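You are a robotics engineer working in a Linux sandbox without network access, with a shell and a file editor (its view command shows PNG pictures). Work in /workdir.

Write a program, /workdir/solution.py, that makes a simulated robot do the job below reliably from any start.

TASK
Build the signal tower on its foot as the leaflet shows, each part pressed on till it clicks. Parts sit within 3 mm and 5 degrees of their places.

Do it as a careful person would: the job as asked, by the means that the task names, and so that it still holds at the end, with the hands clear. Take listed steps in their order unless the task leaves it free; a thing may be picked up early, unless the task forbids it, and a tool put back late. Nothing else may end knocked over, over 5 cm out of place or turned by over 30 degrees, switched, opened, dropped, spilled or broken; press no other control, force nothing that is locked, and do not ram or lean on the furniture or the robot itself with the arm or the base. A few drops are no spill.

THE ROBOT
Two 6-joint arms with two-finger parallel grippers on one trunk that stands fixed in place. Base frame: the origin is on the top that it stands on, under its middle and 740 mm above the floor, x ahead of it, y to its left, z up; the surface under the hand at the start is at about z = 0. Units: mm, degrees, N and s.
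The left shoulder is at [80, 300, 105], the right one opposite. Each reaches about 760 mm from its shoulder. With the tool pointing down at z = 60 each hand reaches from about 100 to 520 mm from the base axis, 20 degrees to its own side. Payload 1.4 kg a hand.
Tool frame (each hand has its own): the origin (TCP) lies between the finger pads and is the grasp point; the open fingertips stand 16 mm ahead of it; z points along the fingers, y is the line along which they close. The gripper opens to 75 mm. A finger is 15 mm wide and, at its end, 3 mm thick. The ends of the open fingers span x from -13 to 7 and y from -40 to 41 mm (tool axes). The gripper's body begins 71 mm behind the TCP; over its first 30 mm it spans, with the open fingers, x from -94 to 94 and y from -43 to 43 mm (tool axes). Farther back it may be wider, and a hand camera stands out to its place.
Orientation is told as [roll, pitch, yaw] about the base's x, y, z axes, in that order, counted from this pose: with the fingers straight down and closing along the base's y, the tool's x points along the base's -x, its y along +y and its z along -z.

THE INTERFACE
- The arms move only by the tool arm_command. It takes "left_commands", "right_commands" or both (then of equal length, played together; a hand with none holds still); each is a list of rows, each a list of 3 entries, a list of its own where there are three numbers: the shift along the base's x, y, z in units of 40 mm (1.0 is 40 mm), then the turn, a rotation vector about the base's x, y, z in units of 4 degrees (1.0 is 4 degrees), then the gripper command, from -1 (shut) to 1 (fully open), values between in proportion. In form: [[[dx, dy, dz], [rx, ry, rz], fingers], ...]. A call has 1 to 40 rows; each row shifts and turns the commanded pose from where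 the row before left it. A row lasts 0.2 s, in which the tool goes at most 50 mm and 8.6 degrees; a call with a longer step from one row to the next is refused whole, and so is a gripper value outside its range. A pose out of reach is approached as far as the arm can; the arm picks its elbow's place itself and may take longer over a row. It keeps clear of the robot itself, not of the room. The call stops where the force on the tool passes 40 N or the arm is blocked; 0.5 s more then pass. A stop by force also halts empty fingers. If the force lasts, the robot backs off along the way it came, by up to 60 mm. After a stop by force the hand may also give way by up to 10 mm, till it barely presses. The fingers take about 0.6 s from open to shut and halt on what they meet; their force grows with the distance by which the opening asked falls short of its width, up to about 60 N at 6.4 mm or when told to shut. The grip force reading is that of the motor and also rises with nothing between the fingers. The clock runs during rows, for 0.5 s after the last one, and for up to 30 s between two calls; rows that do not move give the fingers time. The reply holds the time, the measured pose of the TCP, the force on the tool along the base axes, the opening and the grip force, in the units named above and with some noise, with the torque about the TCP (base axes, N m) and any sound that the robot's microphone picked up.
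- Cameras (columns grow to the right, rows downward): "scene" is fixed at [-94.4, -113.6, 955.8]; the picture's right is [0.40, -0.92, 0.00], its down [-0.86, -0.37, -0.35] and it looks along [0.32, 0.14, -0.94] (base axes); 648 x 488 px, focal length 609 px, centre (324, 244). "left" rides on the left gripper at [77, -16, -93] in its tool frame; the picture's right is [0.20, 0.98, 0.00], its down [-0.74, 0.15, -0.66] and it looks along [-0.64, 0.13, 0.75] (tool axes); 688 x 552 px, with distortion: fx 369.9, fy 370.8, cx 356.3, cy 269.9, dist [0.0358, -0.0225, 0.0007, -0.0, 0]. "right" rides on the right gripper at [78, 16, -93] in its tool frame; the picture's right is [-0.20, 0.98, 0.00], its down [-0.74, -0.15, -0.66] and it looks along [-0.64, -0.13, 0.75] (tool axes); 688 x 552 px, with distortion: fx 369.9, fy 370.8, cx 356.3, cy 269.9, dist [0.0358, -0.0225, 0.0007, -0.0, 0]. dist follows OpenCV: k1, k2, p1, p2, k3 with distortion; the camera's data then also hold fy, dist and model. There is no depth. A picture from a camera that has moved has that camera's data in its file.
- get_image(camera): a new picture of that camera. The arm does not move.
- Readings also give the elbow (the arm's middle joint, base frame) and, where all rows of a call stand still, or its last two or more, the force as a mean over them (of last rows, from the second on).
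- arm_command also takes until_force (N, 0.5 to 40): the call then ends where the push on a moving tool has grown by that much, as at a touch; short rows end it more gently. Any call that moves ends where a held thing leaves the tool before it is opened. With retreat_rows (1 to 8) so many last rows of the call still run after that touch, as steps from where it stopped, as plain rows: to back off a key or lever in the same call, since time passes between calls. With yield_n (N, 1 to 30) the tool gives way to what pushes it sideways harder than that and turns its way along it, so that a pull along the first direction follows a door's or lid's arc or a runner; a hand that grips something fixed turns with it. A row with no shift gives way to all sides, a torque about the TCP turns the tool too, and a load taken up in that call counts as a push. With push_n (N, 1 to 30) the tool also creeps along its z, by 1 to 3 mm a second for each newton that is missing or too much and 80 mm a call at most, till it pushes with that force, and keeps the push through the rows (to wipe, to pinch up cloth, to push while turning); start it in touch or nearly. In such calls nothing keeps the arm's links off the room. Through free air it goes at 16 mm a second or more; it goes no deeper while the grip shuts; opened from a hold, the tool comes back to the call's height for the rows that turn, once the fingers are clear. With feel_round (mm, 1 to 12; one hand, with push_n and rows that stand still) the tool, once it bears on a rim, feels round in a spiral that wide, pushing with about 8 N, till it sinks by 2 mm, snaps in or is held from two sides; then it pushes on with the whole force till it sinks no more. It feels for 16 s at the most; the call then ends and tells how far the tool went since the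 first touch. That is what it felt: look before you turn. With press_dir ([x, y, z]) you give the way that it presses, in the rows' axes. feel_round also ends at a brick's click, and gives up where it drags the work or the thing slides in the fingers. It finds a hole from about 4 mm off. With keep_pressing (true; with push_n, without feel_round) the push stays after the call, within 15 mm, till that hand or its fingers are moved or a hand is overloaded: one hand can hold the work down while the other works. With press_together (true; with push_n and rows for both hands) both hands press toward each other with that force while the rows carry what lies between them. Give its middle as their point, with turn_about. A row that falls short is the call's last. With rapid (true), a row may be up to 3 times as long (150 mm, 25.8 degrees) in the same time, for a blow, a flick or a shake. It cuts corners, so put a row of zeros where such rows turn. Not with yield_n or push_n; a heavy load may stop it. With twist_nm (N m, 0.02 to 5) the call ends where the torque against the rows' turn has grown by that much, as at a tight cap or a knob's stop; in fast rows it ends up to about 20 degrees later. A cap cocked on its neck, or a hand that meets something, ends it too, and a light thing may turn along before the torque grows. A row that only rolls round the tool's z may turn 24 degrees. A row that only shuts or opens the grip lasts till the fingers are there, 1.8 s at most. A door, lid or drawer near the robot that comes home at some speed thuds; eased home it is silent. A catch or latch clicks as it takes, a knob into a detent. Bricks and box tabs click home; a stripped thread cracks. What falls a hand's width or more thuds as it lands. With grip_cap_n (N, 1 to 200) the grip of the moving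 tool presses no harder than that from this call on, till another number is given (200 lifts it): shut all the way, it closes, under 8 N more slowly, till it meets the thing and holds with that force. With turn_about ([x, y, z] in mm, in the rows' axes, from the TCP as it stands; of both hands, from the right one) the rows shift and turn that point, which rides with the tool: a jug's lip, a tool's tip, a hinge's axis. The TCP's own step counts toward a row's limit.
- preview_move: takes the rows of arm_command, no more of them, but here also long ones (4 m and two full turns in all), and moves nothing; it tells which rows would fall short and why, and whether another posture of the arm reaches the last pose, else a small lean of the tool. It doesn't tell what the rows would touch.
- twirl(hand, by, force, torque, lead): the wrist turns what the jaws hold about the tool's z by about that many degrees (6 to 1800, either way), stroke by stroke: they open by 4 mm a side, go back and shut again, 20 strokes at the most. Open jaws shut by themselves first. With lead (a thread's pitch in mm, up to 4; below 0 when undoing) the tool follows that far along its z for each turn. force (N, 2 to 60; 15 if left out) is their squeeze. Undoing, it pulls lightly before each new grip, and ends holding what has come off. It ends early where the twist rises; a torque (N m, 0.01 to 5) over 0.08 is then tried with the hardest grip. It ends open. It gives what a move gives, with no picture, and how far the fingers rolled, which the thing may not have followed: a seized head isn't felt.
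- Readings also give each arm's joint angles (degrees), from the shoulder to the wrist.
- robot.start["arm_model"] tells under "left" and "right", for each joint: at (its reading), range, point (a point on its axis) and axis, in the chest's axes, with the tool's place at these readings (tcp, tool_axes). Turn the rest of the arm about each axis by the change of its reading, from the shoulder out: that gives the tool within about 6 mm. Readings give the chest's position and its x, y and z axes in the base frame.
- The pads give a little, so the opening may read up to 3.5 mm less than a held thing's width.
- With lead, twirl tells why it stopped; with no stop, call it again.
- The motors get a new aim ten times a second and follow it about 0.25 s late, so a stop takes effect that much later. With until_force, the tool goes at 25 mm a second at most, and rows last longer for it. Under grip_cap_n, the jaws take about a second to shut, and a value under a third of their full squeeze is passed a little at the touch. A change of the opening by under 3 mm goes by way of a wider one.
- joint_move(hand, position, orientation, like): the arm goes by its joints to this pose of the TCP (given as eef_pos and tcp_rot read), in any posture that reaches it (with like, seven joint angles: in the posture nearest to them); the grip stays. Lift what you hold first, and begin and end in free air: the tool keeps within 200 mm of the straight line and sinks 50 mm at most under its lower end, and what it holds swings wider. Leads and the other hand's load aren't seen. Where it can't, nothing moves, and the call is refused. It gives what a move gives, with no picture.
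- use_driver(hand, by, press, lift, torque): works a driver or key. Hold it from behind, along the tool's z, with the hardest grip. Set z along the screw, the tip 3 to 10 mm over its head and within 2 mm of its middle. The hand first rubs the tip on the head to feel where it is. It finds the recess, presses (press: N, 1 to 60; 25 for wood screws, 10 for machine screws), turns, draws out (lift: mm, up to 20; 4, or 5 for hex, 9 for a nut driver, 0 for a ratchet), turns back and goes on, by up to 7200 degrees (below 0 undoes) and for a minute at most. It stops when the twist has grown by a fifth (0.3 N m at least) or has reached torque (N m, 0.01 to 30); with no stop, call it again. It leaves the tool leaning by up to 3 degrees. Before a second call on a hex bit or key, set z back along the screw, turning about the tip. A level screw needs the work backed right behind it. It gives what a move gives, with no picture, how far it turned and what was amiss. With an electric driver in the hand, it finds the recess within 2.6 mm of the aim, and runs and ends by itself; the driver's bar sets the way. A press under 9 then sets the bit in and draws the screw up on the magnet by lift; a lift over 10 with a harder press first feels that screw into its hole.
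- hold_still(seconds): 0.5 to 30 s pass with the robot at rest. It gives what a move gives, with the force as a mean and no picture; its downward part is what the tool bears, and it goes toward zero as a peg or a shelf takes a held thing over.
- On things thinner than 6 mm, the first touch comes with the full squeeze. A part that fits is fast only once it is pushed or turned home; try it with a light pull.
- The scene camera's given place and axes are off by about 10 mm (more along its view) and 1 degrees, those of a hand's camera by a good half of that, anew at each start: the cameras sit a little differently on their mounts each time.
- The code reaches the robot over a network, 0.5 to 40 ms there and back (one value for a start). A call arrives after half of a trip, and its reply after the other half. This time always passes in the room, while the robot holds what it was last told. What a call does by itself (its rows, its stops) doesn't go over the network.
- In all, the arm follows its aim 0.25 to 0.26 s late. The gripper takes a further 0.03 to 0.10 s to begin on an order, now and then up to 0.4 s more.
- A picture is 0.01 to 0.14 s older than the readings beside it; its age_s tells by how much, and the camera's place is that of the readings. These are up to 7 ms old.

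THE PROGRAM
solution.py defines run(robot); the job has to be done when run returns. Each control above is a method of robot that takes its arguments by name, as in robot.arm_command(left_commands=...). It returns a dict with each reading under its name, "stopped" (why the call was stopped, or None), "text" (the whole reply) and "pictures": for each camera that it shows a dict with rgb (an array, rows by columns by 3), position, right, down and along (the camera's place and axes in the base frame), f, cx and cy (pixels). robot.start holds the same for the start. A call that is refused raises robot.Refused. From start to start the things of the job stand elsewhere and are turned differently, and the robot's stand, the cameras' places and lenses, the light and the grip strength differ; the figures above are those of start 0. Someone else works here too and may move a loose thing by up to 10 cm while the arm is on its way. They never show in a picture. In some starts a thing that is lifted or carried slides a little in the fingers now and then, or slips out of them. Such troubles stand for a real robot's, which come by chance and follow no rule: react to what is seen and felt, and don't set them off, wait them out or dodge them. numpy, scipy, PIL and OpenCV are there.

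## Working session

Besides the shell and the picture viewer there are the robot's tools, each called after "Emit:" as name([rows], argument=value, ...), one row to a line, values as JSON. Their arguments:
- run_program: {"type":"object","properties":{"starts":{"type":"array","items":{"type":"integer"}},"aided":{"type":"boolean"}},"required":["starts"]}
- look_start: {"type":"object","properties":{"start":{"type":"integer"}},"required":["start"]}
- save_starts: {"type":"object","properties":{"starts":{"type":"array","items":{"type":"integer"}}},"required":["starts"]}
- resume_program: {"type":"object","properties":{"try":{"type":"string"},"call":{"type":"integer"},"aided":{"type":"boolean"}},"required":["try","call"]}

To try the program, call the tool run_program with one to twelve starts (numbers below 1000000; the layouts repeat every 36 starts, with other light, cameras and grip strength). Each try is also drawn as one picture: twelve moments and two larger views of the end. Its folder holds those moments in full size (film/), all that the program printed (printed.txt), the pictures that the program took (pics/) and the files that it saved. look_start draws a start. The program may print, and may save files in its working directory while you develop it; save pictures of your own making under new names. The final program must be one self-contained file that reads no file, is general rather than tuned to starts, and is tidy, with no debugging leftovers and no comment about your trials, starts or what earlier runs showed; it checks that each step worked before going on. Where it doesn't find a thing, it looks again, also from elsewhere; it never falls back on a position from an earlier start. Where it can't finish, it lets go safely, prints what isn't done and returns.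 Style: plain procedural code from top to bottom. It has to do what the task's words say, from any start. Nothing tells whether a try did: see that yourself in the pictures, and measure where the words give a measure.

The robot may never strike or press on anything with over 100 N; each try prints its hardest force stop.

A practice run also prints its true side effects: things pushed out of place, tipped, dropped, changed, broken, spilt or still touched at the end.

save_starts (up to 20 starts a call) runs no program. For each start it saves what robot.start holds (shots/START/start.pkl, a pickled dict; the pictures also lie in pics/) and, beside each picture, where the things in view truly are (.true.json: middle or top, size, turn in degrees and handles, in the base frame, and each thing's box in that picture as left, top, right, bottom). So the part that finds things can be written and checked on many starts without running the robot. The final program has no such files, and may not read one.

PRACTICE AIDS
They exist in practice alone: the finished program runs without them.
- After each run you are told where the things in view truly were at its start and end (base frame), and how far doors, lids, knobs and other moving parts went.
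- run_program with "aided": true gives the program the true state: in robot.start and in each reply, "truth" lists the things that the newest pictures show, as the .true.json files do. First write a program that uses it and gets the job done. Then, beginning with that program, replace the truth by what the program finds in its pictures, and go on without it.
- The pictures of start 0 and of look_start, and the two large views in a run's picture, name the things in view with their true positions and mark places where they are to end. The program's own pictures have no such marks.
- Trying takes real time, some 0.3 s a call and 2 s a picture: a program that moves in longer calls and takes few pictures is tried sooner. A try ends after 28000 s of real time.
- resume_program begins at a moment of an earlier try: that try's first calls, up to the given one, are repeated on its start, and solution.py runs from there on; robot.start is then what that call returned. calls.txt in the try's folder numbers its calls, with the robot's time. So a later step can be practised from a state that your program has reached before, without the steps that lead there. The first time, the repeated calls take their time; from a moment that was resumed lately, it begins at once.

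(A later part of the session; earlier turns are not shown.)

```bash
cd /workdir && wc -l src/*.py && cat src/a_head.py src/b_arm.py
```

```text
  120 src/a_head.py
  198 src/b_arm.py
  236 src/c_fit.py
  133 src/d_find.py
  105 src/e_move.py
  169 src/f_look.py
  434 src/g_job.py
 1395 total
"""Builds the signal tower on its foot, part by part, and presses each part on till it clicks.

Lengths are in mm and angles in degrees, in the robot's base frame. The scene camera finds
the things roughly; each grasp and each joint is then lined up with the hand's own camera.
"""
import re
from contextlib import suppress

import cv2
import numpy as np
from scipy.sparse.csgraph import dijkstra
from scipy.spatial.distance import cdist
from scipy.spatial.transform import Rotation

# The parts in the leaflet's order.
ORDER = ['black base', 'green lamp', 'green lens', 'yellow lamp', 'yellow lens',
         'red lamp', 'red lens', 'grey buzzer', 'white cap']

# For each kind, about its own axis: how much it adds to the tower, its full height, the height
# at which the fingertips grasp it, its solids (radius, bottom, top) and its edges (radius, height).
KINDS = {
    'foot': dict(rise=26, height=36, solids=[(12.4, 6, 26), (9, 26, 35.2)],
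                 rings=[(12.5, 6), (12.3, 25.8), (9, 26), (8.7, 35.2)]),
    'base': dict(rise=24, height=29, grasp=5, solids=[(24.9, 0, 23.6), (20, 24, 27.8), (18.8, 28, 29)],
                 rings=[(24.9, 0), (24.75, 24), (20, 24), (20.1, 27.8), (18.8, 29), (13.2, 29), (6.6, 29)]),
    'lamp': dict(rise=12, height=38, grasp=2, solids=[(24.9, 0, 11.6), (20.1, 12, 15.8), (18.8, 16, 17), (7.9, 17, 37)],
                 rings=[(25, 0), (24.65, 12), (20.1, 12), (20.2, 15.8), (18.8, 17), (8, 17), (7.9, 37), (6.9, 38)]),
    'lens': dict(rise=32, height=37, grasp=8, solids=[(24.8, 0, 31.8), (20, 32, 35.8), (18.8, 36, 37)],
                 rings=[(25.05, -0.2), (25, 32), (20.1, 32), (20.1, 35.9), (18.8, 37), (15.85, 37)]),
    'buzzer': dict(rise=22, height=27, grasp=4, solids=[(25.1, 0, 21.6), (20, 22, 25.8), (18.8, 26, 27)],
                   rings=[(25, 0), (24.7, 22), (20.1, 22), (20.1, 25.8), (18.8, 27)]),
    'cap': dict(rise=17, height=17, grasp=1.5, solids=[(25.1, 0, 11)], rings=[(25.15, -0.2), (24.95, 11.1)],
                dome=(25, 6.5, 10.5)),
}
RADIUS = 25                                     # of every part
BOARD = (155, 210, 265)                         # a leaflet's slanted face: depth, half width, height
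TABLE = ((-110, -560), (540, 560))              # the corners of where things are looked for
SIDE_WALL = 515                                 # the room between the foot and the bench's right wall
LOW_THINGS = 42                                 # nothing that lies on the table is higher

# The robot: its mast as cylinders (x, y, radius, top), an arm's base as a box (half depth, half width, top),
# an arm as balls (joint, share of the way to the next joint, radius), and about how far a degree
# of each joint moves the hand.
MAST = [(0, 0, 48, 95), (-15, 0, 38, 170), (-70, 0, 50, 330)]
ARM_BASE = (38, 107, 55)
ARM_BALLS = [(1, 0, 40), (1, 0.15, 36), (1, 0.3, 36), (1, 0.45, 36), (1, 0.6, 36), (1, 0.75, 36), (1, 0.9, 52),
             (1, 1, 52), (2, 0.15, 52), (2, 0.35, 36), (2, 0.5, 36), (2, 0.65, 36), (2, 0.8, 36), (2, 1, 46),
             (3, 0.6, 42), (3, 1.2, 42)]
REACH_OF_JOINTS = np.array([6, 6, 5, 4, 3, 1.5])
STIFFNESS_OF_JOINTS = np.array([40, 40, 40, 1, 1, 1])
HANDS = {'left': -1, 'right': 1}                # the side of the tool's y that its camera is on
JOINTS = [0, 1, 3, 4, 5, 6]                     # the readings that belong to moving joints
OPEN = 75                                       # the full opening of the fingers
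PAD = np.array([-1, 0, 17.0])                   # the middle of the fingertips, in the tool frame
TIP = np.array([3, 0, 17.0])                    # their edge that is lowest when they lean
UP = np.array([0, 0, 1.0])
DOWN = np.diag([-1.0, 1, -1])                   # the tool's axes with the fingers straight down

WINDOW = 14                                     # pixels that a shape is shifted each way in a close search
HOVER = 68                                      # the fingertips' height before and after a grasp
TOWER_LEANS = (10, 20, 25, 30, 35)              # how the fingers may lean at the tower
TABLE_LEANS = (-20, -10, 0) + TOWER_LEANS + (40,)
SIDE_LEAN = -53                                 # for a grip round the standing tower
ROOMY, TIGHT = (3, 7, 15), (-3, 3, 7.5)         # least room (mm), least slack of the joints, step of the heading

S = {}                                          # the robot, its last reply and what is known


# ---------------------------------------------------------------- geometry

def unit(v):
    return v / np.maximum(np.linalg.norm(v, axis=-1, keepdims=True), 1e-9)


def norm(v):
    return np.linalg.norm(v, axis=-1)


def turn(vector):
    return Rotation.from_rotvec(np.asarray(vector, float), degrees=True).as_matrix()


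def turn_of(matrix):
    return Rotation.from_matrix(matrix).as_rotvec(degrees=True)


def between(a, b):
    """The shortest turn from direction a to direction b."""
    axis = np.cross(a, b)
    return turn(unit(axis) * np.degrees(np.arctan2(norm(axis), a @ b)))


def attitude(yaw, lean):
    """The tool's axes with the fingers leaning forward from straight down, heading along yaw."""
    return turn(np.multiply.outer(yaw, UP)) @ turn(np.multiply.outer(lean, [0, -1, 0])) @ DOWN


def tilt_of(R):
    return norm(turn_of(between(R[:, 2], UP)))


def kind_of(name):
    return KINDS[name.split()[-1]]


def grasp_height(name, lean):
    """How far above a part's bottom the middle of the leaning fingertips takes it."""
    return kind_of(name)['grasp'] + 5.5 * np.abs(np.sin(np.radians(lean)))


def seat_height(count):
    """Where the next part sits on a tower of so many parts."""
    return sum(kind_of(name)['rise'] for name in ['foot'] + ORDER[:count])


def tower_height(count):
    last = kind_of((['foot'] + ORDER)[count])
    return seat_height(count) - last['rise'] + last['height']


# ---------------------------------------------------------------- the arms' reach and room

def forward(hand, angles):
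    """Joint points, joint axes, TCP and tool axes for rows of joint angles."""
    model = S['model'][hand]
    offset, bend = S['error'][hand]
    R, shift = np.tile(np.eye(3), (len(angles), 1, 1)), np.array(S['reply']['chest position'])
    points, axes = [], []
    for angle, j in zip(angles.T, JOINTS):
        axis = unit(np.array(model['axis'][j]))
        points.append(R @ model['point'][j] + shift)
        axes.append(R @ axis)
        R = R @ turn(np.outer(angle - model['at'][j], axis))
        shift = points[-1] - R @ model['point'][j]
    points = np.stack(points, 1) + np.outer((0, 0, 0.5, 1, 1, 1), offset)
    return points, np.stack(axes, 1), R @ model['tcp'] + shift + offset, R @ np.transpose(model['tool_axes']) @ bend


def other_hand(hand):
    return 'left' if hand == 'right' else 'right'


def arm_base(hand):
    return np.array(S['model'][hand]['point'][0][:2])


def bearing(hand, p):
    d = np.asarray(p)[..., :2] - arm_base(hand)
    return np.degrees(np.arctan2(d[..., 1], d[..., 0]))


def joint_angles(hand):
    return np.array(S['reply'][hand + '_joint angles'])[JOINTS]


def slack_of(hand, angles):
    """How far each row of joint angles stays from the joints' limits."""
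    low, high = np.array(S['model'][hand]['range'])[JOINTS].T
    return np.minimum(angles - low - [0, 0, 33, 0, 15, 0], high - angles).min(1)


def inverse(hand, p, R):
    """Joint angles for rows of poses, and their slack."""
    angles = np.tile([0, 25, 75, 60, 90, 0.0], (len(p), 1))
    angles[:, 0] = bearing(hand, p) * S['model'][hand]['axis'][0][2]
    for _ in range(16):
        points, axes, p_now, R_now = forward(hand, angles)
        error = np.c_[p - p_now, 3.5 * turn_of(R @ R_now.transpose(0, 2, 1))]
        J = np.concatenate([np.cross(axes, p_now[:, None] - points) * np.pi / 180, 3.5 * axes], 2)
        step = np.linalg.solve(J @ J.transpose(0, 2, 1) + 0.03 * np.eye(6), J @ error[..., None])[..., 0]
        angles += step / np.maximum(np.abs(step).max(1, keepdims=True) / 25, 1)
    return angles, np.where(norm(error) < 1, slack_of(hand, angles), -99)


def hand_balls(hand, gap):
    """Balls (x, y, z, radius) in the tool frame that fill the fingers, the gripper and its camera."""
    balls = [(x, side * (gap + thick) / 2, z, thick / 2)
             for z, far, thick in ((15, -6, 4), (3, -17, 6), (-11, -29, 8), (-22, -38, 12),
                                   (-36, -54, 18), (-52, -72, 25))
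             for x in np.linspace(5 - thick / 2, far, 2 - far // 22) for side in (-1, 1)]
    balls += [(x, y, -81, 20) for x in np.linspace(-12, -74, 4) for y in np.linspace(-50, 50, 5)]
    balls += [(-44, 0, z, 36) for z in (-115, -145, -175)]
    side = HANDS[hand]
    return np.array(balls + [(88, 16 * side, -103, 26), (55, 12 * side, -120, 14), (20, 6 * side, -125, 16)])


def body(hand, angles, gap, load=None):
    """Centres (by rows of joint angles) and radii of the balls that fill an arm, from its shoulder out."""
    points, _, p, R = forward(hand, angles)
    balls = hand_balls(hand, gap) if load is None else np.vstack([hand_balls(hand, gap), load])
    links = [points[:, a] + share * (points[:, a + 1] - points[:, a]) for a, share, _ in ARM_BALLS]
    centres = np.concatenate([np.stack(links, 1), p[:, None] + balls[:, :3] @ R.transpose(0, 2, 1)], 1)
    return centres, np.r_[[radius for _, _, radius in ARM_BALLS], balls[:, 3]]


def to_post(P, x, y, radius, top):
    """The distance of points from an upright cylinder."""
    side, over = np.hypot(P[..., 0] - x, P[..., 1] - y) - radius, P[..., 2] - top
    return np.where((side > 0) & (over > 0), np.hypot(side, over), np.maximum(side, over))


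def to_arm_base(P, hand):
    """The distance of points from the box round an arm's base, which the robot keeps its tools out of."""
    beyond = np.abs(P - np.r_[arm_base(hand), 0]) - ARM_BASE
    return norm(np.maximum(beyond, 0)) + np.minimum(beyond.max(-1), 0)


def to_board(P, board):
    """The distance of points from a leaflet and what is behind it."""
    depth, half, height = BOARD
    Q = (P - [board[0], board[1], 0]) @ turn(board[2] * UP)
    return np.max([Q @ unit(np.array([-height, 0, depth])), np.abs(Q[..., 1]) - half, Q[..., 2] - height], 0)


def clearance(hand, angles, gap, count, other, parts=None, load=None):
    """For rows of joint angles, the least room round the arm, with a tower of count parts standing.

    other holds the other arm's joint angles. Without a list of the parts on the table,
    the whole table counts as covered by low things.
    """
    centres, radii = body(hand, angles, gap, load)
    x, y, _ = S['foot']
    tall = [to_post(centres, *post) for post in MAST + [(x, y, RADIUS, tower_height(count))]]
    tall += [to_board(centres, board) for board in S['boards']]
    tall += [centres[..., 1] - y + SIDE_WALL, S['boards'][0][0] + BOARD[0] - centres[..., 0]]
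    gaps = [np.min(tall, 0) - 8]
    if parts is None:
        gaps.append(centres[..., 2] - LOW_THINGS)
    else:
        gaps += [to_post(centres, *p[:2], RADIUS, 38) for p in parts] + [centres[..., 2] + 20 * (radii < 14)]
    room = (np.min(gaps, 0) - radii).min(1)
    tool, tool_radii = centres[:, len(ARM_BALLS):], radii[len(ARM_BALLS):]
    own = [to_post(tool, *arm_base(side), 48, 90) for side in HANDS]
    own += [to_arm_base(tool - S['error'][hand][0], side) + np.maximum(tool_radii - 12, 0) for side in HANDS]
    own += [norm(tool - centres[:, k, None]) - radius for k, radius in enumerate((54, 40, 36, 36, 36, 36))]
    room = np.minimum(room, (np.min(own, 0) - tool_radii).min(1))
    theirs, their_radii = body(other_hand(hand), other[None], OPEN)
    apart = cdist(centres.reshape(-1, 3), theirs[0]) - their_radii
    return np.minimum(room, (apart.min(1).reshape(len(angles), -1) - radii).min(1) - 10)


def stances(hand, place, heights, leans, count, parts, limits, slant=0):
    """For each lean that can put the fingertips at these heights over a place: (comfort, heading).

    With slant, the fingertips also lie ahead of the place by that share of the height.
    """
    least_room, least_slack, step = limits
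    swing, lean = (a.ravel() for a in np.meshgrid(np.arange(-135, 136.0, step), leans))
    yaw = bearing(hand, place) + swing
    R = attitude(yaw, lean)
    room, slack = np.full((2, len(R)), 25.0)
    for height in heights:
        tips = place + height * (UP + slant * turn(np.outer(yaw, UP))[:, :, 0])
        angles, limit = inverse(hand, tips - R @ PAD, R)
        slack = np.minimum(slack, limit)
        if slack.max() <= least_slack:
            return {}
        room = np.minimum(room, clearance(hand, angles, OPEN, count, S['park'][other_hand(hand)], parts))
    failures = sum(((np.abs(yaw - bad_yaw) < 20) & (np.abs(lean - bad_lean) < 8)
                    for side, spot, bad_yaw, bad_lean in S['failed'] if side == hand and norm((spot - place)[:2]) < 60), 0 * lean)
    stretch = max(norm(place[:2] - arm_base(hand)) - 470, 0)
    comfort = (room + np.minimum(room - 6, 0) + slack / 2 - np.abs(swing) / 10 - np.abs(lean - 20) / 4
               - stretch / 6 - 30 * failures)
    usable = [k for k in np.argsort(comfort) if room[k] > least_room and slack[k] > least_slack and failures[k] < 2]
    return {lean[k]: (comfort[k], yaw[k]) for k in usable}


def give(hand):
    """How the soft arm yields to a push from below its fingertips: the fingertips' shift, the TCP's, and the turn."""
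    points, axes, p, R = (a[0] for a in forward(hand, joint_angles(hand)[None]))
    J = np.cross(axes, p + R @ TIP - points)
    steps = J[:, 2] / STIFFNESS_OF_JOINTS
    steps /= steps @ J[:, 2]
    return steps @ J, steps @ np.cross(axes, p - points), np.degrees(steps @ axes)


def waypoints(hand, ends, count):
    """Joint angles for a route to go through: its ends, ways out of these, and poses strewn round the arm's base."""
    _, _, p, R = forward(hand, ends)
    ways_out = [(x, y, z) for x, y in ((0, 0), (70, 0), (-70, 0), (0, 70), (0, -70)) for z in (12, 60)]
    exits, exit_slack = inverse(hand, (p[:, None] + ways_out).reshape(-1, 3), R.repeat(len(ways_out), 0))
    limits = np.transpose([(-75, 150), (120, 420), (85, 275), (-50, 50), (-20, 35)])
    yaw, far, high, swing, lean = np.random.default_rng(count).uniform(*limits, (count, 5)).T
    R = attitude(HANDS[hand] * yaw + swing, lean)
    tips = np.c_[arm_base(hand) + far[:, None] * turn(np.outer(HANDS[hand] * yaw, UP))[:, :2, 0], high]
    strewn, slack = inverse(hand, tips - R @ PAD, R)
    return np.vstack([ends, exits[exit_slack > 2]]), strewn[slack > 4]


def route(hand, goal, load):
    """Joint angles, in short steps, that lead an arm to a goal with as much room as can be had; or None."""
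    other, gap = joint_angles(other_hand(hand)), max(S['reply'][hand + '_finger_gap'], S['grip'][hand])

    def room(angles):
        return clearance(hand, angles, gap, S['built'], other, load=load)

    ends = np.array([joint_angles(hand), goal])
    room_at_ends = room(ends)
    for margin, count, hop in ((20, 400, 9000), (12, 400, 9000), (4, 400, 9000), (4, 3000, 200), (-3, 3000, 200)):
        near, strewn = waypoints(hand, ends, count)
        nodes = np.vstack([near, strewn[room(strewn) > margin]])
        apart = cdist(nodes * REACH_OF_JOINTS, nodes * REACH_OF_JOINTS)
        cost = 40 + apart + apart ** 2 / hop
        for _ in range(400):
            length, previous = dijkstra(cost, indices=1, return_predecessors=True)
            if np.isinf(length[0]):
                break
            path, node = [ends[:1]], 0
            while node != 1:
                leg = np.linspace(nodes[node], nodes[previous[node]], 2 + int(apart[node, previous[node]] / 15))
                from_ends = cdist(leg * REACH_OF_JOINTS, ends * REACH_OF_JOINTS)
                if (room(leg) < np.minimum(margin, (room_at_ends - 2 + 0.1 * from_ends).min(1))).any():
                    cost[node, previous[node]] = cost[previous[node], node] = np.inf
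                    break
                path, node = path + [leg[1:]], previous[node]
            else:
                return np.vstack(path)
    return None
```

```bash
cd /workdir && cat src/g_job.py
```

```text
# ---------------------------------------------------------------- planning

def others(*names):
    return [p for name, p in S['parts'].items() if name not in names]


def table_stances(hand, name, place, leans, count, parts, limits=ROOMY):
    return stances(hand, place, (kind_of(name)['grasp'] + 2, HOVER), leans, count, parts, limits)


def tower_stances(hand, count, leans=TOWER_LEANS, limits=ROOMY):
    kind = kind_of(ORDER[count])
    heights = (seat_height(count) + kind['grasp'], tower_height(count) + kind['grasp'] + 25)
    return stances(hand, S['foot'], heights, leans, max(count - 1, 0), others(*ORDER[:count + 1]), limits)


def direct_plan(name, place):
    """The best (comfort, hand, heading, lean) to take a part from a place onto the tower in its turn."""
    count, plans = ORDER.index(name), []
    for hand in HANDS:
        drops = tower_stances(hand, count)
        if drops:
            grasps = table_stances(hand, name, place, list(drops), count, others(*ORDER[:count + 1]))
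            plans += [(comfort + drops[lean][0], hand, yaw, lean) for lean, (comfort, yaw) in grasps.items()]
    return max(plans, default=None)


def free_spots(name):
    """Free places on the table in front of the robot, the roomiest and handiest first."""
    foot, spots = S['foot'], []
    for p in (np.array([x, y, 0.0]) for x in range(100, 421, 20) for y in range(-300, 241, 20)):
        room = min([norm(p - q) for q in others(name)] + [norm(p - foot) - 45]
                   + [norm(p[:2] - q) - 70 for q in [(0, 0)] + [arm_base(hand) for hand in HANDS]]
                   + [to_board(p, board) + 20 for board in S['boards']]
                   + [norm((p - spot)[:2]) + 50 for _, spot, _, _ in S['failed']])
        if room > 80:
            spots.append((min(room, 110) - norm(p - foot) / 10, p))
    return [p for _, p in sorted(spots, key=lambda spot: -spot[0])]


def drop_spots(hand, name, lean, limits):
    """Places and headings for this hand to put a part down at."""
    for p in free_spots(name)[:120]:
        for _, yaw in table_stances(hand, name, p, [lean], S['built'], others(name), limits).values():
            yield p, yaw


def interim_spot(hand, name, lean):
    """A place and a heading to put a part down at, so that it can go onto the tower from there."""
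    return next((spot for spot in drop_spots(hand, name, lean, ROOMY) if direct_plan(name, spot[0])), None)


def relay_plan(name, limits):
    """The best (comfort, hand, heading, lean) to move a part to a handier place."""
    grasps = [(comfort, hand, yaw, lean) for hand in HANDS for lean, (comfort, yaw)
              in table_stances(hand, name, S['parts'][name], TABLE_LEANS, S['built'], others(name), limits).items()]
    return next((plan for plan in sorted(grasps, reverse=True) if interim_spot(plan[1], name, plan[3])), None)


def next_pick():
    """The part to take next, and how. Parts that are hard to get at are moved while the tower is low."""
    left = ORDER[S['built']:]
    for name in left:
        if name in S['parts'] and not direct_plan(name, S['parts'][name]):
            plan = relay_plan(name, ROOMY) or name == left[0] and relay_plan(name, TIGHT)
            if plan:
                return name, plan
    plan = direct_plan(left[0], S['parts'][left[0]])
    if not plan:
        raise RuntimeError(f'no hand can get at the {left[0]}')
    return left[0], plan


# ---------------------------------------------------------------- the steps of the job

def visit(hand, spot, height, leans):
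    """Takes an open hand to a height over a spot of the table, if it can get there."""
    views = [(*view, lean) for lean, view in stances(hand, spot, (height,), leans, S['built'], None, ROOMY).items()]
    if views:
        S['grip'][hand] = OPEN
        travel(hand, spot + height * UP, *max(views)[1:])
    return bool(views)


def search(names):
    """Looks from more and more places till these parts are all on the map."""
    scan_scene()
    for x, y in [(x, y) for x in (200, 340, 40) for y in (-160, 160, -330, 330, 0, -460, 460)]:
        hand = 'left' if y > 0 else 'right'
        if not all(name in S['parts'] for name in names) and visit(hand, np.array([x, y, 0.0]), 125, (0, 10)):
            scan_scene()
            scan_below(hand, look(hand))


def find_boards(view):
    """Finds the leaflets in the scene camera's picture; tells whether the tower's one shows."""
    score, board = find_board(view, -320, 240)
    if score > 0.3:
        next_score, next_board = find_board(view, 520, 900)
        S['boards'] = [np.array(board), np.array(next_board if next_score > 0.4 else (board[0] - 50, 580, 0))]
    return score > 0.3


def find_foot(view, tilt):
    """Finds the foot in a picture that may be askew by tilt; tells whether it shows."""
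    view, shape = masked(view, board_corners(S['boards'][0])), tower_shape(0)
    fits = [refine(view, shape, p, np.eye(3), (p, np.eye(3)), (10, 10, 1, 0.3, 0.3, 3)) if tilt == 0
            else locate(view, shape, p, np.eye(3), 16, tilt)
            for p in rough_places(view, shape, np.array([250, 0, seat_height(0)]), np.eye(3), 220, 0)]
    foot = max(fits, key=lambda fit: fit['score'], default=dict(share=0))
    if foot['share'] > 0.55:
        S['foot'] = foot['p'] * [1, 1, 0]
    return foot['share'] > 0.55


def find_fixtures():
    """Finds the leaflets and the foot; where they do not show, the hands draw back and look too."""
    for attempt in range(3):
        for hand, side in HANDS.items():
            if attempt and pose(hand)[0][2] < 180:
                nudge(hand, (-50, 0, 30), turn_of(attitude(25 * side * attempt, 10 * attempt) @ pose(hand)[1].T))
        view = without_robot(scene_view(), HANDS)
        if find_boards(view) and (find_foot(view, 0) or attempt and any(find_foot(look(hand), 6) for hand in HANDS)):
            return
    raise RuntimeError('the leaflet or the foot does not show')


def survey():
    """Finds the fixtures and the parts, and ties the scene camera and the hands to the foot."""
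    for hand in HANDS:
        if hand not in S['mount']:
            calibrate(hand)
    find_fixtures()
    scan_scene()
    for hand in HANDS:
        park(hand)
    scan_scene()
    for share, hand in zip((1, 0.5), sorted(HANDS, key=lambda hand: norm(S['foot'][:2] - arm_base(hand)))):
        if visit(hand, S['foot'], 90, (15, 25)):
            see_tower(hand, look(hand), 0, 70)
            shift = S['error'][hand][0] * [-share, -share, 0]
            S['error'] = {side: (offset + shift * offset.any(), bend) for side, (offset, bend) in S['error'].items()}
            S['scene shift'], S['foot'] = S['scene shift'] + shift, S['foot'] + shift
            S['boards'] = [board + shift for board in S['boards']]
            S['parts'] = {name: p + shift for name, p in S['parts'].items()}
    S['surveyed'] = True
    search(ORDER)


def lower(hand, goal, R, within):
    """Goes down to a pose at the table, or as near as it gets where it meets the table a little early."""
    try:
        reach(hand, goal, R, within, 8)
    except RuntimeError:
        if norm(pose(hand)[0] - goal) > 9 or S['reply']['stopped']:
            raise
        nudge(hand, 4 * UP, pace=2)


def grasp(hand, name, place, axes, R, height):
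    """Lowers the open fingers round a part that stands at a place, and shuts them on it at a height above that."""
    lower(hand, place + height * axes[:, 2] - R @ PAD, R, 1.2)
    p, R = pose(hand)
    fingers(hand, 0)
    if not 44 < S['reply'][hand + '_finger_gap'] < 53:
        raise RuntimeError(f'the fingers did not close on the {name}')
    S['held'] = dict(hand=hand, name=name, p=(place - p) @ R, R=R.T @ axes)


def held_lean():
    """How the fingers lean when the part that they hold is upright."""
    x, _, z = S['held']['R'][:, 2]
    return np.degrees(np.arctan2(-x, -z))


def pick(hand, name, yaw, lean):
    """Takes a part from the table."""
    R = attitude(yaw, lean)
    S['grip'][hand] = OPEN
    travel(hand, S['parts'][name] + HOVER * UP, yaw, lean)
    expected, place = S['parts'][name], see_part(hand, look(hand), name, 36)
    if norm(place - expected) > 20:
        raise RuntimeError(f'the {name} has been moved')
    for height in (kind_of(name)['height'] + 10, grasp_height(name, lean) + 5):
        p, goal = pose(hand)[0], place + height * UP - R @ PAD
        if norm((goal - p)[:2]) > 5:
            reach(hand, np.r_[goal[:2], p[2]], R, 4)
        reach(hand, goal, R, 2.5)
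        place = see_part(hand, look(hand), name, 6)
    grasp(hand, name, place, np.eye(3), R, grasp_height(name, lean))
    del S['parts'][name]
    nudge(hand, HOVER * UP)
    see_held(hand, look(hand))


def bring_held(hand, target, within):
    """Moves the held part, upright, to stand at target."""
    held, (_, R) = S['held'], pose(hand)
    if tilt_of(R @ held['R']) > 1:
        R = between(R @ held['R'][:, 2], UP) @ R
    reach(hand, target - R @ held['p'], R, within, 8)


def let_go(hand):
    """Opens the fingers by stages, so that the part slides down between them without a kick."""
    S['held'] = None
    for gap in (46, 53, 66):
        fingers(hand, gap)


def put_down(hand, place, yaw):
    """Sets the held part down on a free place of the table."""
    name = S['held']['name']
    travel(hand, place + (HOVER + kind_of(name)['grasp']) * UP, yaw, held_lean())
    see_held(hand, look(hand))
    bring_held(hand, place + 12 * UP, 2)
    R = pose(hand)[1]
    lower(hand, place + UP - R @ S['held']['p'], R, 2)
    let_go(hand)
    S['parts'][name] = place
    nudge(hand, HOVER * UP)
    see_part(hand, look(hand), name, 16)


def mount(hand, yaw):
    """Lines the held part up with the tower and lets it go onto the spigot.

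    The part does not touch the tower while it is gripped, for a push from the side opens the joints below.
    """
    count, name = S['built'], S['held']['name']
    top, last, snaps = tower_height(count) - seat_height(count), 7.5, clicks()
    travel(hand, S['foot'] + (tower_height(count) + kind_of(name)['grasp'] + 28) * UP, yaw, held_lean())
    seat = see_tower(hand, see_held(hand, look(hand)), count, 30)
    for height in [top + 9] + [13] * (top > 5) + [last] * 5:
        bring_held(hand, seat + height * UP, 0.6 if height == last else 2)
        see_tower(hand, see_held(hand, look(hand)), count, 4)
        p, R = pose(hand)
        off = p + R @ S['held']['p'] - seat
        if height == last and norm(off[:2]) < 1 and off[2] < last + 2 and tilt_of(R @ S['held']['R']) < 2:
            break
    S.update(built=count + 1, presses=0, awaited=snaps + 1)
    let_go(hand)


def see_top(hand, gap):
    """Lifts the fingers over the part that was put on last, sets them to a gap, and gives its place and axes."""
    count, R = S['built'] - 1, pose(hand)[1]
    reach(hand, S['foot'] + (tower_height(count + 1) + 10) * UP - R @ TIP, R, 3, 8)
    fingers(hand, gap)
    view, (p, R) = look(hand), pose(hand)
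    fit = near_or_far(view, ORDER[count], S['foot'] + (seat_height(count) + 1) * UP, np.eye(3), 12)
    if fit['share'] < 0.55:
        see_tower(hand, view, count, 12)
        S.update(built=count, awaited=0)
        raise RuntimeError(f'the {ORDER[count]} has not stayed on the tower')
    see_tower(hand, without_part(view, ORDER[count], fit), count, 8)
    p_new, R_new = pose(hand)
    return p_new + R_new @ R.T @ (fit['p'] - p), R_new @ R.T @ fit['R']


def push(hand, most, snaps):
    """Pushes down with the fingertips till more than so many joints have clicked, and eases off again.

    The aim goes just the way that the arm yields, so that the tower gets no push from the side.
    """
    (_, shift, spin), (p, R) = give(hand), pose(hand)
    start, depth = p + R @ TIP, 0
    while depth < most and clicks() == snaps:
        p, R = pose(hand)
        if norm((p + R @ TIP - start)[:2]) > 8 or S['reply'][hand + '_force'][2] > 17:
            break
        nudge(hand, -2 * shift, -2 * spin, 2)
        depth += 2
    nudge(hand, depth * shift + max(-1.5, 6 - depth) * UP, depth * spin, 2)


def press(hand, top):
    """Presses on the tower's top with the fingertips."""
    R, touch, snaps = pose(hand)[1], top + 2.5 * unit(give(hand)[0] * [1, 1, 0]) + 1.5 * UP, clicks()
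    reach(hand, touch + 3.5 * UP - R @ TIP, R, 1.2, 4)
    nudge(hand, (touch - R @ TIP - pose(hand)[0]) * UP, pace=2)
    push(hand, 26, snaps)
    nudge(hand, 12 * UP, pace=4)


def refasten(count):
    """Grips a low part of the finished tower from the side and pushes it home again.

    A joint that has let go does not click under a push that comes through the parts above it.
    """
    place = S['foot'] + (seat_height(count + 1) - 6) * UP
    plans = [(comfort, hand, yaw) for hand in HANDS
             for comfort, yaw in stances(hand, place, (0, 50), [SIDE_LEAN], count + 1, [], TIGHT, 1.1).values()]
    if not plans:
        S['to repair'].pop(0)
        raise RuntimeError(f'no hand can get at the {ORDER[count]}')
    _, hand, yaw = max(plans)
    R, away = attitude(yaw, SIDE_LEAN), UP + 1.1 * turn(yaw * UP)[:, 0]
    S['grip'][hand] = OPEN
    travel(hand, place + 50 * away, yaw, SIDE_LEAN)
    for span, goal in ((40, place + 30 * away), (8, place + 5 * away), (4, place)):
        see_tower(hand, look(hand), len(ORDER), span, 10)
        reach(hand, goal - R @ PAD, R, span / 4, 8)
    S['to repair'].pop(0)
    snaps, heard = clicks(), len(S['sounds'])
    fingers(hand, 54)
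    fingers(hand, 44)
    push(hand, 20, snaps)
    fingers(hand, OPEN)
    nudge(hand, 50 * away, pace=8)
    if 'pop' in (S['sounds'][heard:] if count else S['sounds'][heard:][-1:]):
        S['to repair'].insert(0, 0)             # the joint on the foot is the first to let go


def fasten(hand):
    """Presses the part that was put on last till it clicks; takes it up again if it sits askew or will not click."""
    count, name = S['built'] - 1, ORDER[S['built'] - 1]
    place, axes = see_top(hand, 33 if name.endswith('lens') else 0)
    off = place - S['foot'] - seat_height(count) * UP
    if S['presses'] < 2 and tilt_of(axes) < 5 and norm(off[:2]) < 4.5 and off[2] < 8:
        S['presses'] += 1
        press(hand, place + kind_of(name)['height'] * axes[:, 2])
        return
    fingers(hand, OPEN)
    (p, R), height = pose(hand), 0.6 * kind_of(name)['rise']
    reach(hand, np.r_[(place + height * axes[:, 2] - R @ PAD)[:2], p[2]], R)
    grasp(hand, name, place, axes, R, height)
    S.update(built=count, awaited=0)
    nudge(hand, (tower_height(count) - seat_height(count) + 20) * UP, pace=3)
    raise RuntimeError(f'the {name} did not sit right')


def open_joints():
    return S['built'] - clicks() + S['sounds'].count('pop')


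def set_aside():
    """Puts the held part down, if it can where it will go onto the tower from."""
    hand, name, lean = S['held']['hand'], S['held']['name'], held_lean()
    spot = interim_spot(hand, name, lean) or next(drop_spots(hand, name, lean, TIGHT), None)
    if not spot:
        raise RuntimeError(f'there is no place for the {name}')
    put_down(hand, *spot)


def fetch():
    """Picks up the part that is due, or one that has to be moved first."""
    due = ORDER[S['built']]
    search([due])
    if due not in S['parts']:
        S['not there'] = []
        raise RuntimeError(f'the {due} does not show anywhere')
    name, (_, hand, yaw, lean) = next_pick()
    pick(hand, name, yaw, lean)


def next_step():
    """Does the next thing that the job needs."""
    if not S['surveyed']:
        survey()
    elif S['held']:
        hand, lean = S['held']['hand'], held_lean()
        drops = S['held']['name'] == ORDER[S['built']] and tower_stances(hand, S['built'], [lean], (3, 2, 7.5))
        if drops:
            mount(hand, drops[lean][1])
        else:
            set_aside()
    elif clicks() < S['awaited']:
        fasten(S['hand'])
    elif S['built'] < len(ORDER):
        fetch()
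    else:
        S['to repair'] = S['to repair'] or list(range(len(ORDER)))
        refasten(S['to repair'][0])


def back_off():
    """After a mishap: marks the stance as a bad one, opens empty fingers and lifts the hand that moved last."""
    hand = S['hand']
    S['failed'] += [S.pop('stance')] if 'stance' in S else []
    with suppress(RuntimeError):
        if not S['held']:
            fingers(hand, OPEN)
        if pose(hand)[0][2] < max(90, tower_height(S['built']) + 50):
            nudge(hand, 50 * UP, pace=10)


def leave():
    """Puts down what is still held, and takes the hands clear."""
    for _ in range(4):
        try:
            if S['held']:
                set_aside()
            for hand in sorted(HANDS, key=lambda hand: hand != S['hand']):
                park(hand)
            return
        except RuntimeError as trouble:
            print(trouble)
            back_off()


def not_done():
    """What the job still lacks, in words."""
    lacks = [f'the {name} is not on the tower' for name in ORDER[S['built']:]]
    return lacks + [f'{open_joints()} of the joints did not click'] * (open_joints() > 0)


def begin(robot):
    S.update({'robot': robot, 'reply': robot.start, 'model': robot.start['arm_model'], 'mount': {}, 'park': {},
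              'error': dict.fromkeys(HANDS, (np.zeros(3), np.eye(3))), 'grip': dict.fromkeys(HANDS, OPEN),
              'parts': {}, 'not there': [], 'failed': [], 'scene shift': np.zeros(3), 'foot yaw': 0,
              'surveyed': False, 'built': 0, 'sounds': [], 'awaited': 0, 'to repair': [],
              'held': None, 'hand': 'left'})
    for hand, yaw in (('left', 20), ('right', 0)):
        R = attitude(yaw, 20)
        p = np.r_[arm_base(hand), 190] + turn(yaw * UP)[:, 0] * 210
        S['park'][hand] = inverse(hand, p[None], R[None])[0][0]


def run(robot):
    begin(robot)
    mishaps = 0
    for _ in range(100):
        if not not_done() or mishaps > 25:
            break
        try:
            next_step()
        except RuntimeError as trouble:
            print(trouble)
            mishaps += 1
            back_off()
    if 'foot' in S:
        leave()
    print('not done: ' + '; '.join(not_done()) if not_done() else 'the tower is built, and every joint has clicked')
```

```bash
cd /workdir && cat src/e_move.py src/f_look.py
```

```text
# ---------------------------------------------------------------- moving

def reading(hand):
    """The TCP and the tool's axes as the motors tell them."""
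    R = Rotation.from_euler('xyz', S['reply'][hand + '_tcp_rot'], degrees=True).as_matrix() @ DOWN
    return np.array(S['reply'][hand + '_eef_pos']), R


def pose(hand):
    """The TCP and the tool's axes, set right by what the hand's camera saw last."""
    (p, R), (offset, bend) = reading(hand), S['error'][hand]
    return p + offset, R @ bend


def ask(control, **arguments):
    """Calls a control of the robot, and notes the joints that are heard to click home or to let go."""
    try:
        reply = getattr(S['robot'], control)(**arguments)
    except S['robot'].Refused as refusal:
        raise RuntimeError(f'the robot refused a call: {refusal}') from None
    S['sounds'] += re.findall('snap|pop', ' '.join(re.findall('heard:(.*)', reply['text'])))
    return reply


def clicks():
    return S['sounds'].count('snap')


def send(hand, shifts, turns):
    """Plays rows of shifts and turns, and checks that the arm got through with what it holds."""
    grip = 2 * S['grip'][hand] / OPEN - 1
    rows = [[(shift / 40).tolist(), (spin / 4).tolist(), grip] for shift, spin in zip(shifts, turns)]
    S['hand'] = hand
    for first in range(0, len(rows), 40):
        S['reply'] = ask('arm_command', **{hand + '_commands': rows[first:first + 40]})
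        if S['held'] and S['held']['hand'] == hand and S['reply'][hand + '_finger_gap'] < 8:
            lost, S['held'] = S['held']['name'], None
            raise RuntimeError(f'the {lost} slipped out of the fingers')
        if S['reply']['stopped'] or 'out of reach' in S['reply']['text']:
            raise RuntimeError(f"the {hand} arm stopped: {S['reply']['stopped'] or 'out of reach'}")


def nudge(hand, shift, spin=(0, 0, 0), pace=15):
    """Moves the commanded pose in a straight line, by at most pace a row."""
    count = 1 + int(max(norm(shift) / pace, norm(spin) / 4))
    send(hand, [np.divide(shift, count)] * count, [np.divide(spin, count)] * count)


def reach(hand, p, R, within=1.5, pace=15):
    """Goes straight to a pose, and makes up for what the soft joints fall short or overshoot."""
    p_now, R_now = pose(hand)
    nudge(hand, p - p_now, turn_of(R @ R_now.T), pace)
    extra = np.zeros(3)
    for attempt in range(6):
        miss = p - pose(hand)[0]
        if norm(miss[:2]) < within and abs(miss[2]) < max(within, 1.2):
            return
        if norm(miss) > 15 or S['reply'][hand + '_force'][2] > 12:
            raise RuntimeError(f'something holds the {hand} hand back')
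        if attempt < 5:
            nudge(hand, 0.7 * miss, pace=1.5)
            extra += 0.7 * miss
    if norm(extra) > 3:
        nudge(hand, -0.7 * extra, pace=2)       # the hand does not follow, so it must not go on pushing


def fingers(hand, gap):
    S['grip'][hand] = gap
    send(hand, np.zeros((3, 3)), np.zeros((3, 3)))


def go_to_angles(hand, goal):
    held = S['held'] if S['held'] and S['held']['hand'] == hand else None
    load = None
    if held:
        P = np.vstack([circle(15, z, 15)[:, :3] for z in (10, kind_of(held['name'])['height'] - 10)])
        load = np.c_[P @ held['R'].T + held['p'], np.full(len(P), 10)]
    path = route(hand, goal, load)
    if path is None:
        raise RuntimeError(f'the {hand} arm has no clear way')
    _, _, p, R = forward(hand, path)
    effort = np.maximum(norm(np.diff(p, axis=0)) / 28, norm(turn_of(R[1:] @ R[:-1].transpose(0, 2, 1))) / 6)
    progress = np.r_[0, np.cumsum(effort + 1e-6)]
    times = np.linspace(0, progress[-1], 2 + int(progress[-1]))
    _, _, p, R = forward(hand, np.transpose([np.interp(times, progress, column) for column in path.T]))
    p[0], R[0] = pose(hand)
    send(hand, np.diff(p, axis=0), turn_of(R[1:] @ R[:-1].transpose(0, 2, 1)))


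def park(hand):
    if norm((joint_angles(hand) - S['park'][hand]) * REACH_OF_JOINTS) > 30:
        go_to_angles(hand, S['park'][hand])


def travel(hand, p, yaw, lean):
    """Takes the fingertips to a point above the low things, with the other arm out of the way."""
    S['stance'] = hand, p, yaw, lean
    park(other_hand(hand))
    R = attitude(yaw, lean)
    angles, slack = inverse(hand, (p - R @ PAD)[None], R[None])
    if slack[0] < 0:
        raise RuntimeError(f'the {hand} hand does not reach {p.round()}')
    go_to_angles(hand, angles[0])


# ---------------------------------------------------------------- looking

# Corners of a finger (x, y beyond its pad, z), and its edges that the hand's camera shows:
# (corner, corner, 1 on the camera's side or -1 on the other, number of points).
FINGER = np.array([[4.9, 17.3, -36.1], [4.5, 7.3, -11], [4.2, 2.6, 16.8], [3.3, 0.1, 16.9], [-7.8, 0.6, 18],
                   [-20.7, 0.7, 4], [-43.5, 2.2, -21.2], [-6.6, -0.1, 16.3], [-19, -0.1, 2], [-36.7, 1.1, -17.7]])
FINGER_EDGES = [(0, 1, 1, 14), (1, 2, 1, 12), (2, 3, 1, 3), (3, 7, 1, 4), (7, 8, 1, 10), (8, 9, 1, 10),
                (0, 1, -1, 14), (1, 2, -1, 12), (2, 3, -1, 3), (3, 4, -1, 5), (4, 5, -1, 10), (5, 6, -1, 8)]


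def fit_fingers(hand, picture):
    """Fits the outline of the open fingers: the share of it that lies on edges, and the view in the tool frame."""
    view, (p, R) = view_of(picture), reading(hand)
    view.update(p=(view['p'] - p) @ R, R=view['R'] @ R)
    E = []
    for a, b, side, count in FINGER_EDGES:
        side *= HANDS[hand]
        edge = line(FINGER[a], FINGER[b], norm(FINGER[b] - FINGER[a]) / (count + 0.1))
        edge[:, 1] += S['reply'][hand + '_finger_gap'] / 2
        E.append(edge * [1, side, 1, -side, -1, -side])
    E = np.vstack(E)

    def moved(x):
        return dict(view, p=view['p'] + x[:3] @ view['R'], R=turn(x[3:]) @ view['R'])

    def fitted(x):
        stiffness = 1 / np.array([4, 4, 8, 0.5, 0.5, 0.5]) ** 2
        for span in (6, 4, 3, 2, 2, 1.5):
            uv, normal = edge_pixels(moved(x), E)
            offset, strength = nearest_edges(view, uv, normal, span)
            J = np.transpose([((project(moved(x + d), E[:, :3]) - uv) * normal).sum(1) for d in np.eye(6) / 100]) * 100
            weight = np.clip(strength / 0.15, 0, 1) ** 2 / (1 + (offset / (0.4 * span)) ** 2)
            x = x + np.linalg.solve(J.T @ (J * weight[:, None]) + np.diag(stiffness),
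                                    J.T @ (weight * offset) - stiffness * x)
        return np.mean((np.abs(offset) < 1) & (strength > 0.03)), moved(x)

    normal, grey, starts = edge_pixels(view, E)[1], view['image'].mean(2), []
    for depth in range(-24, 25, 3):
        shifts = np.array([(x, y, depth) for x in np.arange(-16, 16.1, 0.8) for y in np.arange(-16, 16.1, 0.8)])
        uv = project(view, E[:, :3] - (shifts @ view['R'])[:, None])
        scores = np.clip(sample(grey, uv + 3 * normal) - sample(grey, uv - 3 * normal), -0.1, 0.2).mean(1)
        starts.append((scores.max(), np.r_[shifts[scores.argmax()], 0, 0, 0]))
    return max((fitted(x) for _, x in sorted(starts, key=lambda start: -start[0])[:4]), key=lambda fit: fit[0])


def calibrate(hand):
    """Finds where the hand's camera truly sits in the tool frame."""
    fits = []
    while len(fits) < 4 and not any(share > 0.85 for share, _ in fits):
        if fits:
            nudge(hand, (-30, 0, 10), (0, -5, 0))
        fits.append(fit_fingers(hand, ask('get_image', camera=hand)['pictures'][hand]))
    _, view = max(fits, key=lambda fit: fit[0])
    S['mount'][hand] = view['p'], view['R']


def on_hand(view, hand):
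    """The view with its camera where the hand now is."""
    (p, R), (place, axes) = pose(hand), S['mount'][hand]
    return dict(view, p=p + R @ place, R=axes @ R.T)


def look(hand):
    return on_hand(view_of(ask('get_image', camera=hand)['pictures'][hand]), hand)


def level(hand, fit, known, axes):
    """Sets the hand's pose right by a fitted upright thing whose place is known along some axes; gives that place."""
    (p, R), (offset, bend) = pose(hand), S['error'][hand]
    righting = between(fit['R'][:, 2], UP)
    place = p + righting @ (fit['p'] - p)
    shift = (known - place) * axes
    S['error'][hand] = offset + shift, turn(turn_of(bend @ R.T @ righting @ R))
    return place + shift


def note(found):
    """Takes sightings of parts on the table into the map."""
    done = ORDER[:S['built']] + ([S['held']['name']] if S['held'] else [])
    for name, (score, p) in found.items():
        news = name not in S['parts'] and all(norm(q - p) > 35 for q in S['parts'].values())
        if name not in done and norm(p - S['foot']) > 55 and (score > 0.85 or news):
            S['parts'] = {other: q for other, q in S['parts'].items() if norm(q - p) > 35}
            S['parts'][name] = p


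def table_only(view, hands):
    """The view without the robot, the leaflets and the tower."""
    view = without_robot(view, hands)
    for board in S['boards']:
        view = masked(view, board_corners(board))
    return masked(view, np.vstack([circle(RADIUS, z, 8)[:, :3] for z in (0, tower_height(S['built']))]) + S['foot'])


def scene_view():
    view = view_of(ask('get_image', camera='scene')['pictures']['scene'])
    return dict(view, p=view['p'] + S['scene shift'])


def scan_scene():
    """Adds to the map what the scene camera shows, except where a hand has seen better."""
    found = find_parts(table_only(scene_view(), list(HANDS)), *TABLE)
    note({name: (score, p) for name, (score, p) in found.items()
          if not any(name == wrong and norm(p - q) < 30 for wrong, q in S['not there'])})


def scan_below(hand, view):
    p = pose(hand)[0][:2]
    note(find_parts(table_only(view, [hand]), p - 230, p + 230))


def is_part(view, name, fit):
    """Whether a fitted thing has this part's colour, and suits its shape better than any other."""
    kind = name.split()[-1]
    if kind in ('lamp', 'lens') and judge(view, kind, fit['p'], True).get(name, 0) < 0.5:
        return False
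    rivals = [locate(view, KINDS[other], fit['p'], np.eye(3), 16, 6) for other in USUAL_EDGES if other != kind]
    return all(rival['score'] < 1.05 * fit['score'] for rival in rivals)


def see_part(hand, view, name, span):
    """Measures a part on the table with the hand's camera, and gives its place."""
    fit = locate(view, kind_of(name), S['parts'][name], np.eye(3), span, 6 if span > 10 else 2)
    if fit['share'] < 0.55 or span > 10 and not is_part(view, name, fit):
        S['not there'].append((name, S['parts'].pop(name)))
        scan_below(hand, view)
        raise RuntimeError(f'the {name} is not where it was')
    S['parts'][name] = level(hand, fit, np.zeros(3), UP)
    return S['parts'][name]


def without_part(view, name, fit):
    r, low, high = kind_of(name)['solids'][0]
    return masked(view, np.vstack([circle(r + 1, z)[:, :3] for z in (low - 1, high)]) @ fit['R'].T + fit['p'])


def near_or_far(view, name, p, R, span):
    """Fits a part close to where it should be, unless one that has slid or tipped suits the picture clearly better."""
    fit = locate(view, kind_of(name), p, R, span, span / 2)
    if fit['share'] < 0.65:
        far = locate(view, kind_of(name), p, R, 16, 12)
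        if far['score'] > 1.12 * fit['score']:
            return far
    return fit


def see_held(hand, view):
    """Measures how the part sits in the fingers; gives the view without it."""
    held, (p, R) = S['held'], pose(hand)
    fit = near_or_far(view, held['name'], p + R @ held['p'], R @ held['R'], 4)
    if fit['share'] < 0.45:
        raise RuntimeError(f"the {held['name']} does not show between the fingers")
    held.update(p=(fit['p'] - p) @ R, R=turn(turn_of(R.T @ fit['R'])))
    return without_part(view, held['name'], fit)


def see_tower(hand, view, count, span, levels=4):
    """Measures the top of a tower of so many parts, and sets the hand's pose right by it."""
    seat, shape = S['foot'] + seat_height(count) * UP, tower_shape(count, levels)
    fit = locate(view, shape, seat, turn(S['foot yaw'] * UP), span, 6 if span > 10 else 1.5)
    if fit['share'] < 0.55 and span < 25:
        return see_tower(hand, view, count, 2.5 * span, levels)
    if fit['share'] < 0.55:
        fit = max(fit, locate(view, shape, seat, np.eye(3), 120, 6), key=lambda fit: fit['score'])
    if fit['share'] < (0.55 if count else 0.43):        # the bare foot is grey on grey
        raise RuntimeError('the top of the tower does not show')
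    if 'marks' in shape:
        S['foot yaw'] = turn_of(fit['R'])[2]
    return level(hand, fit, seat, 1)
```

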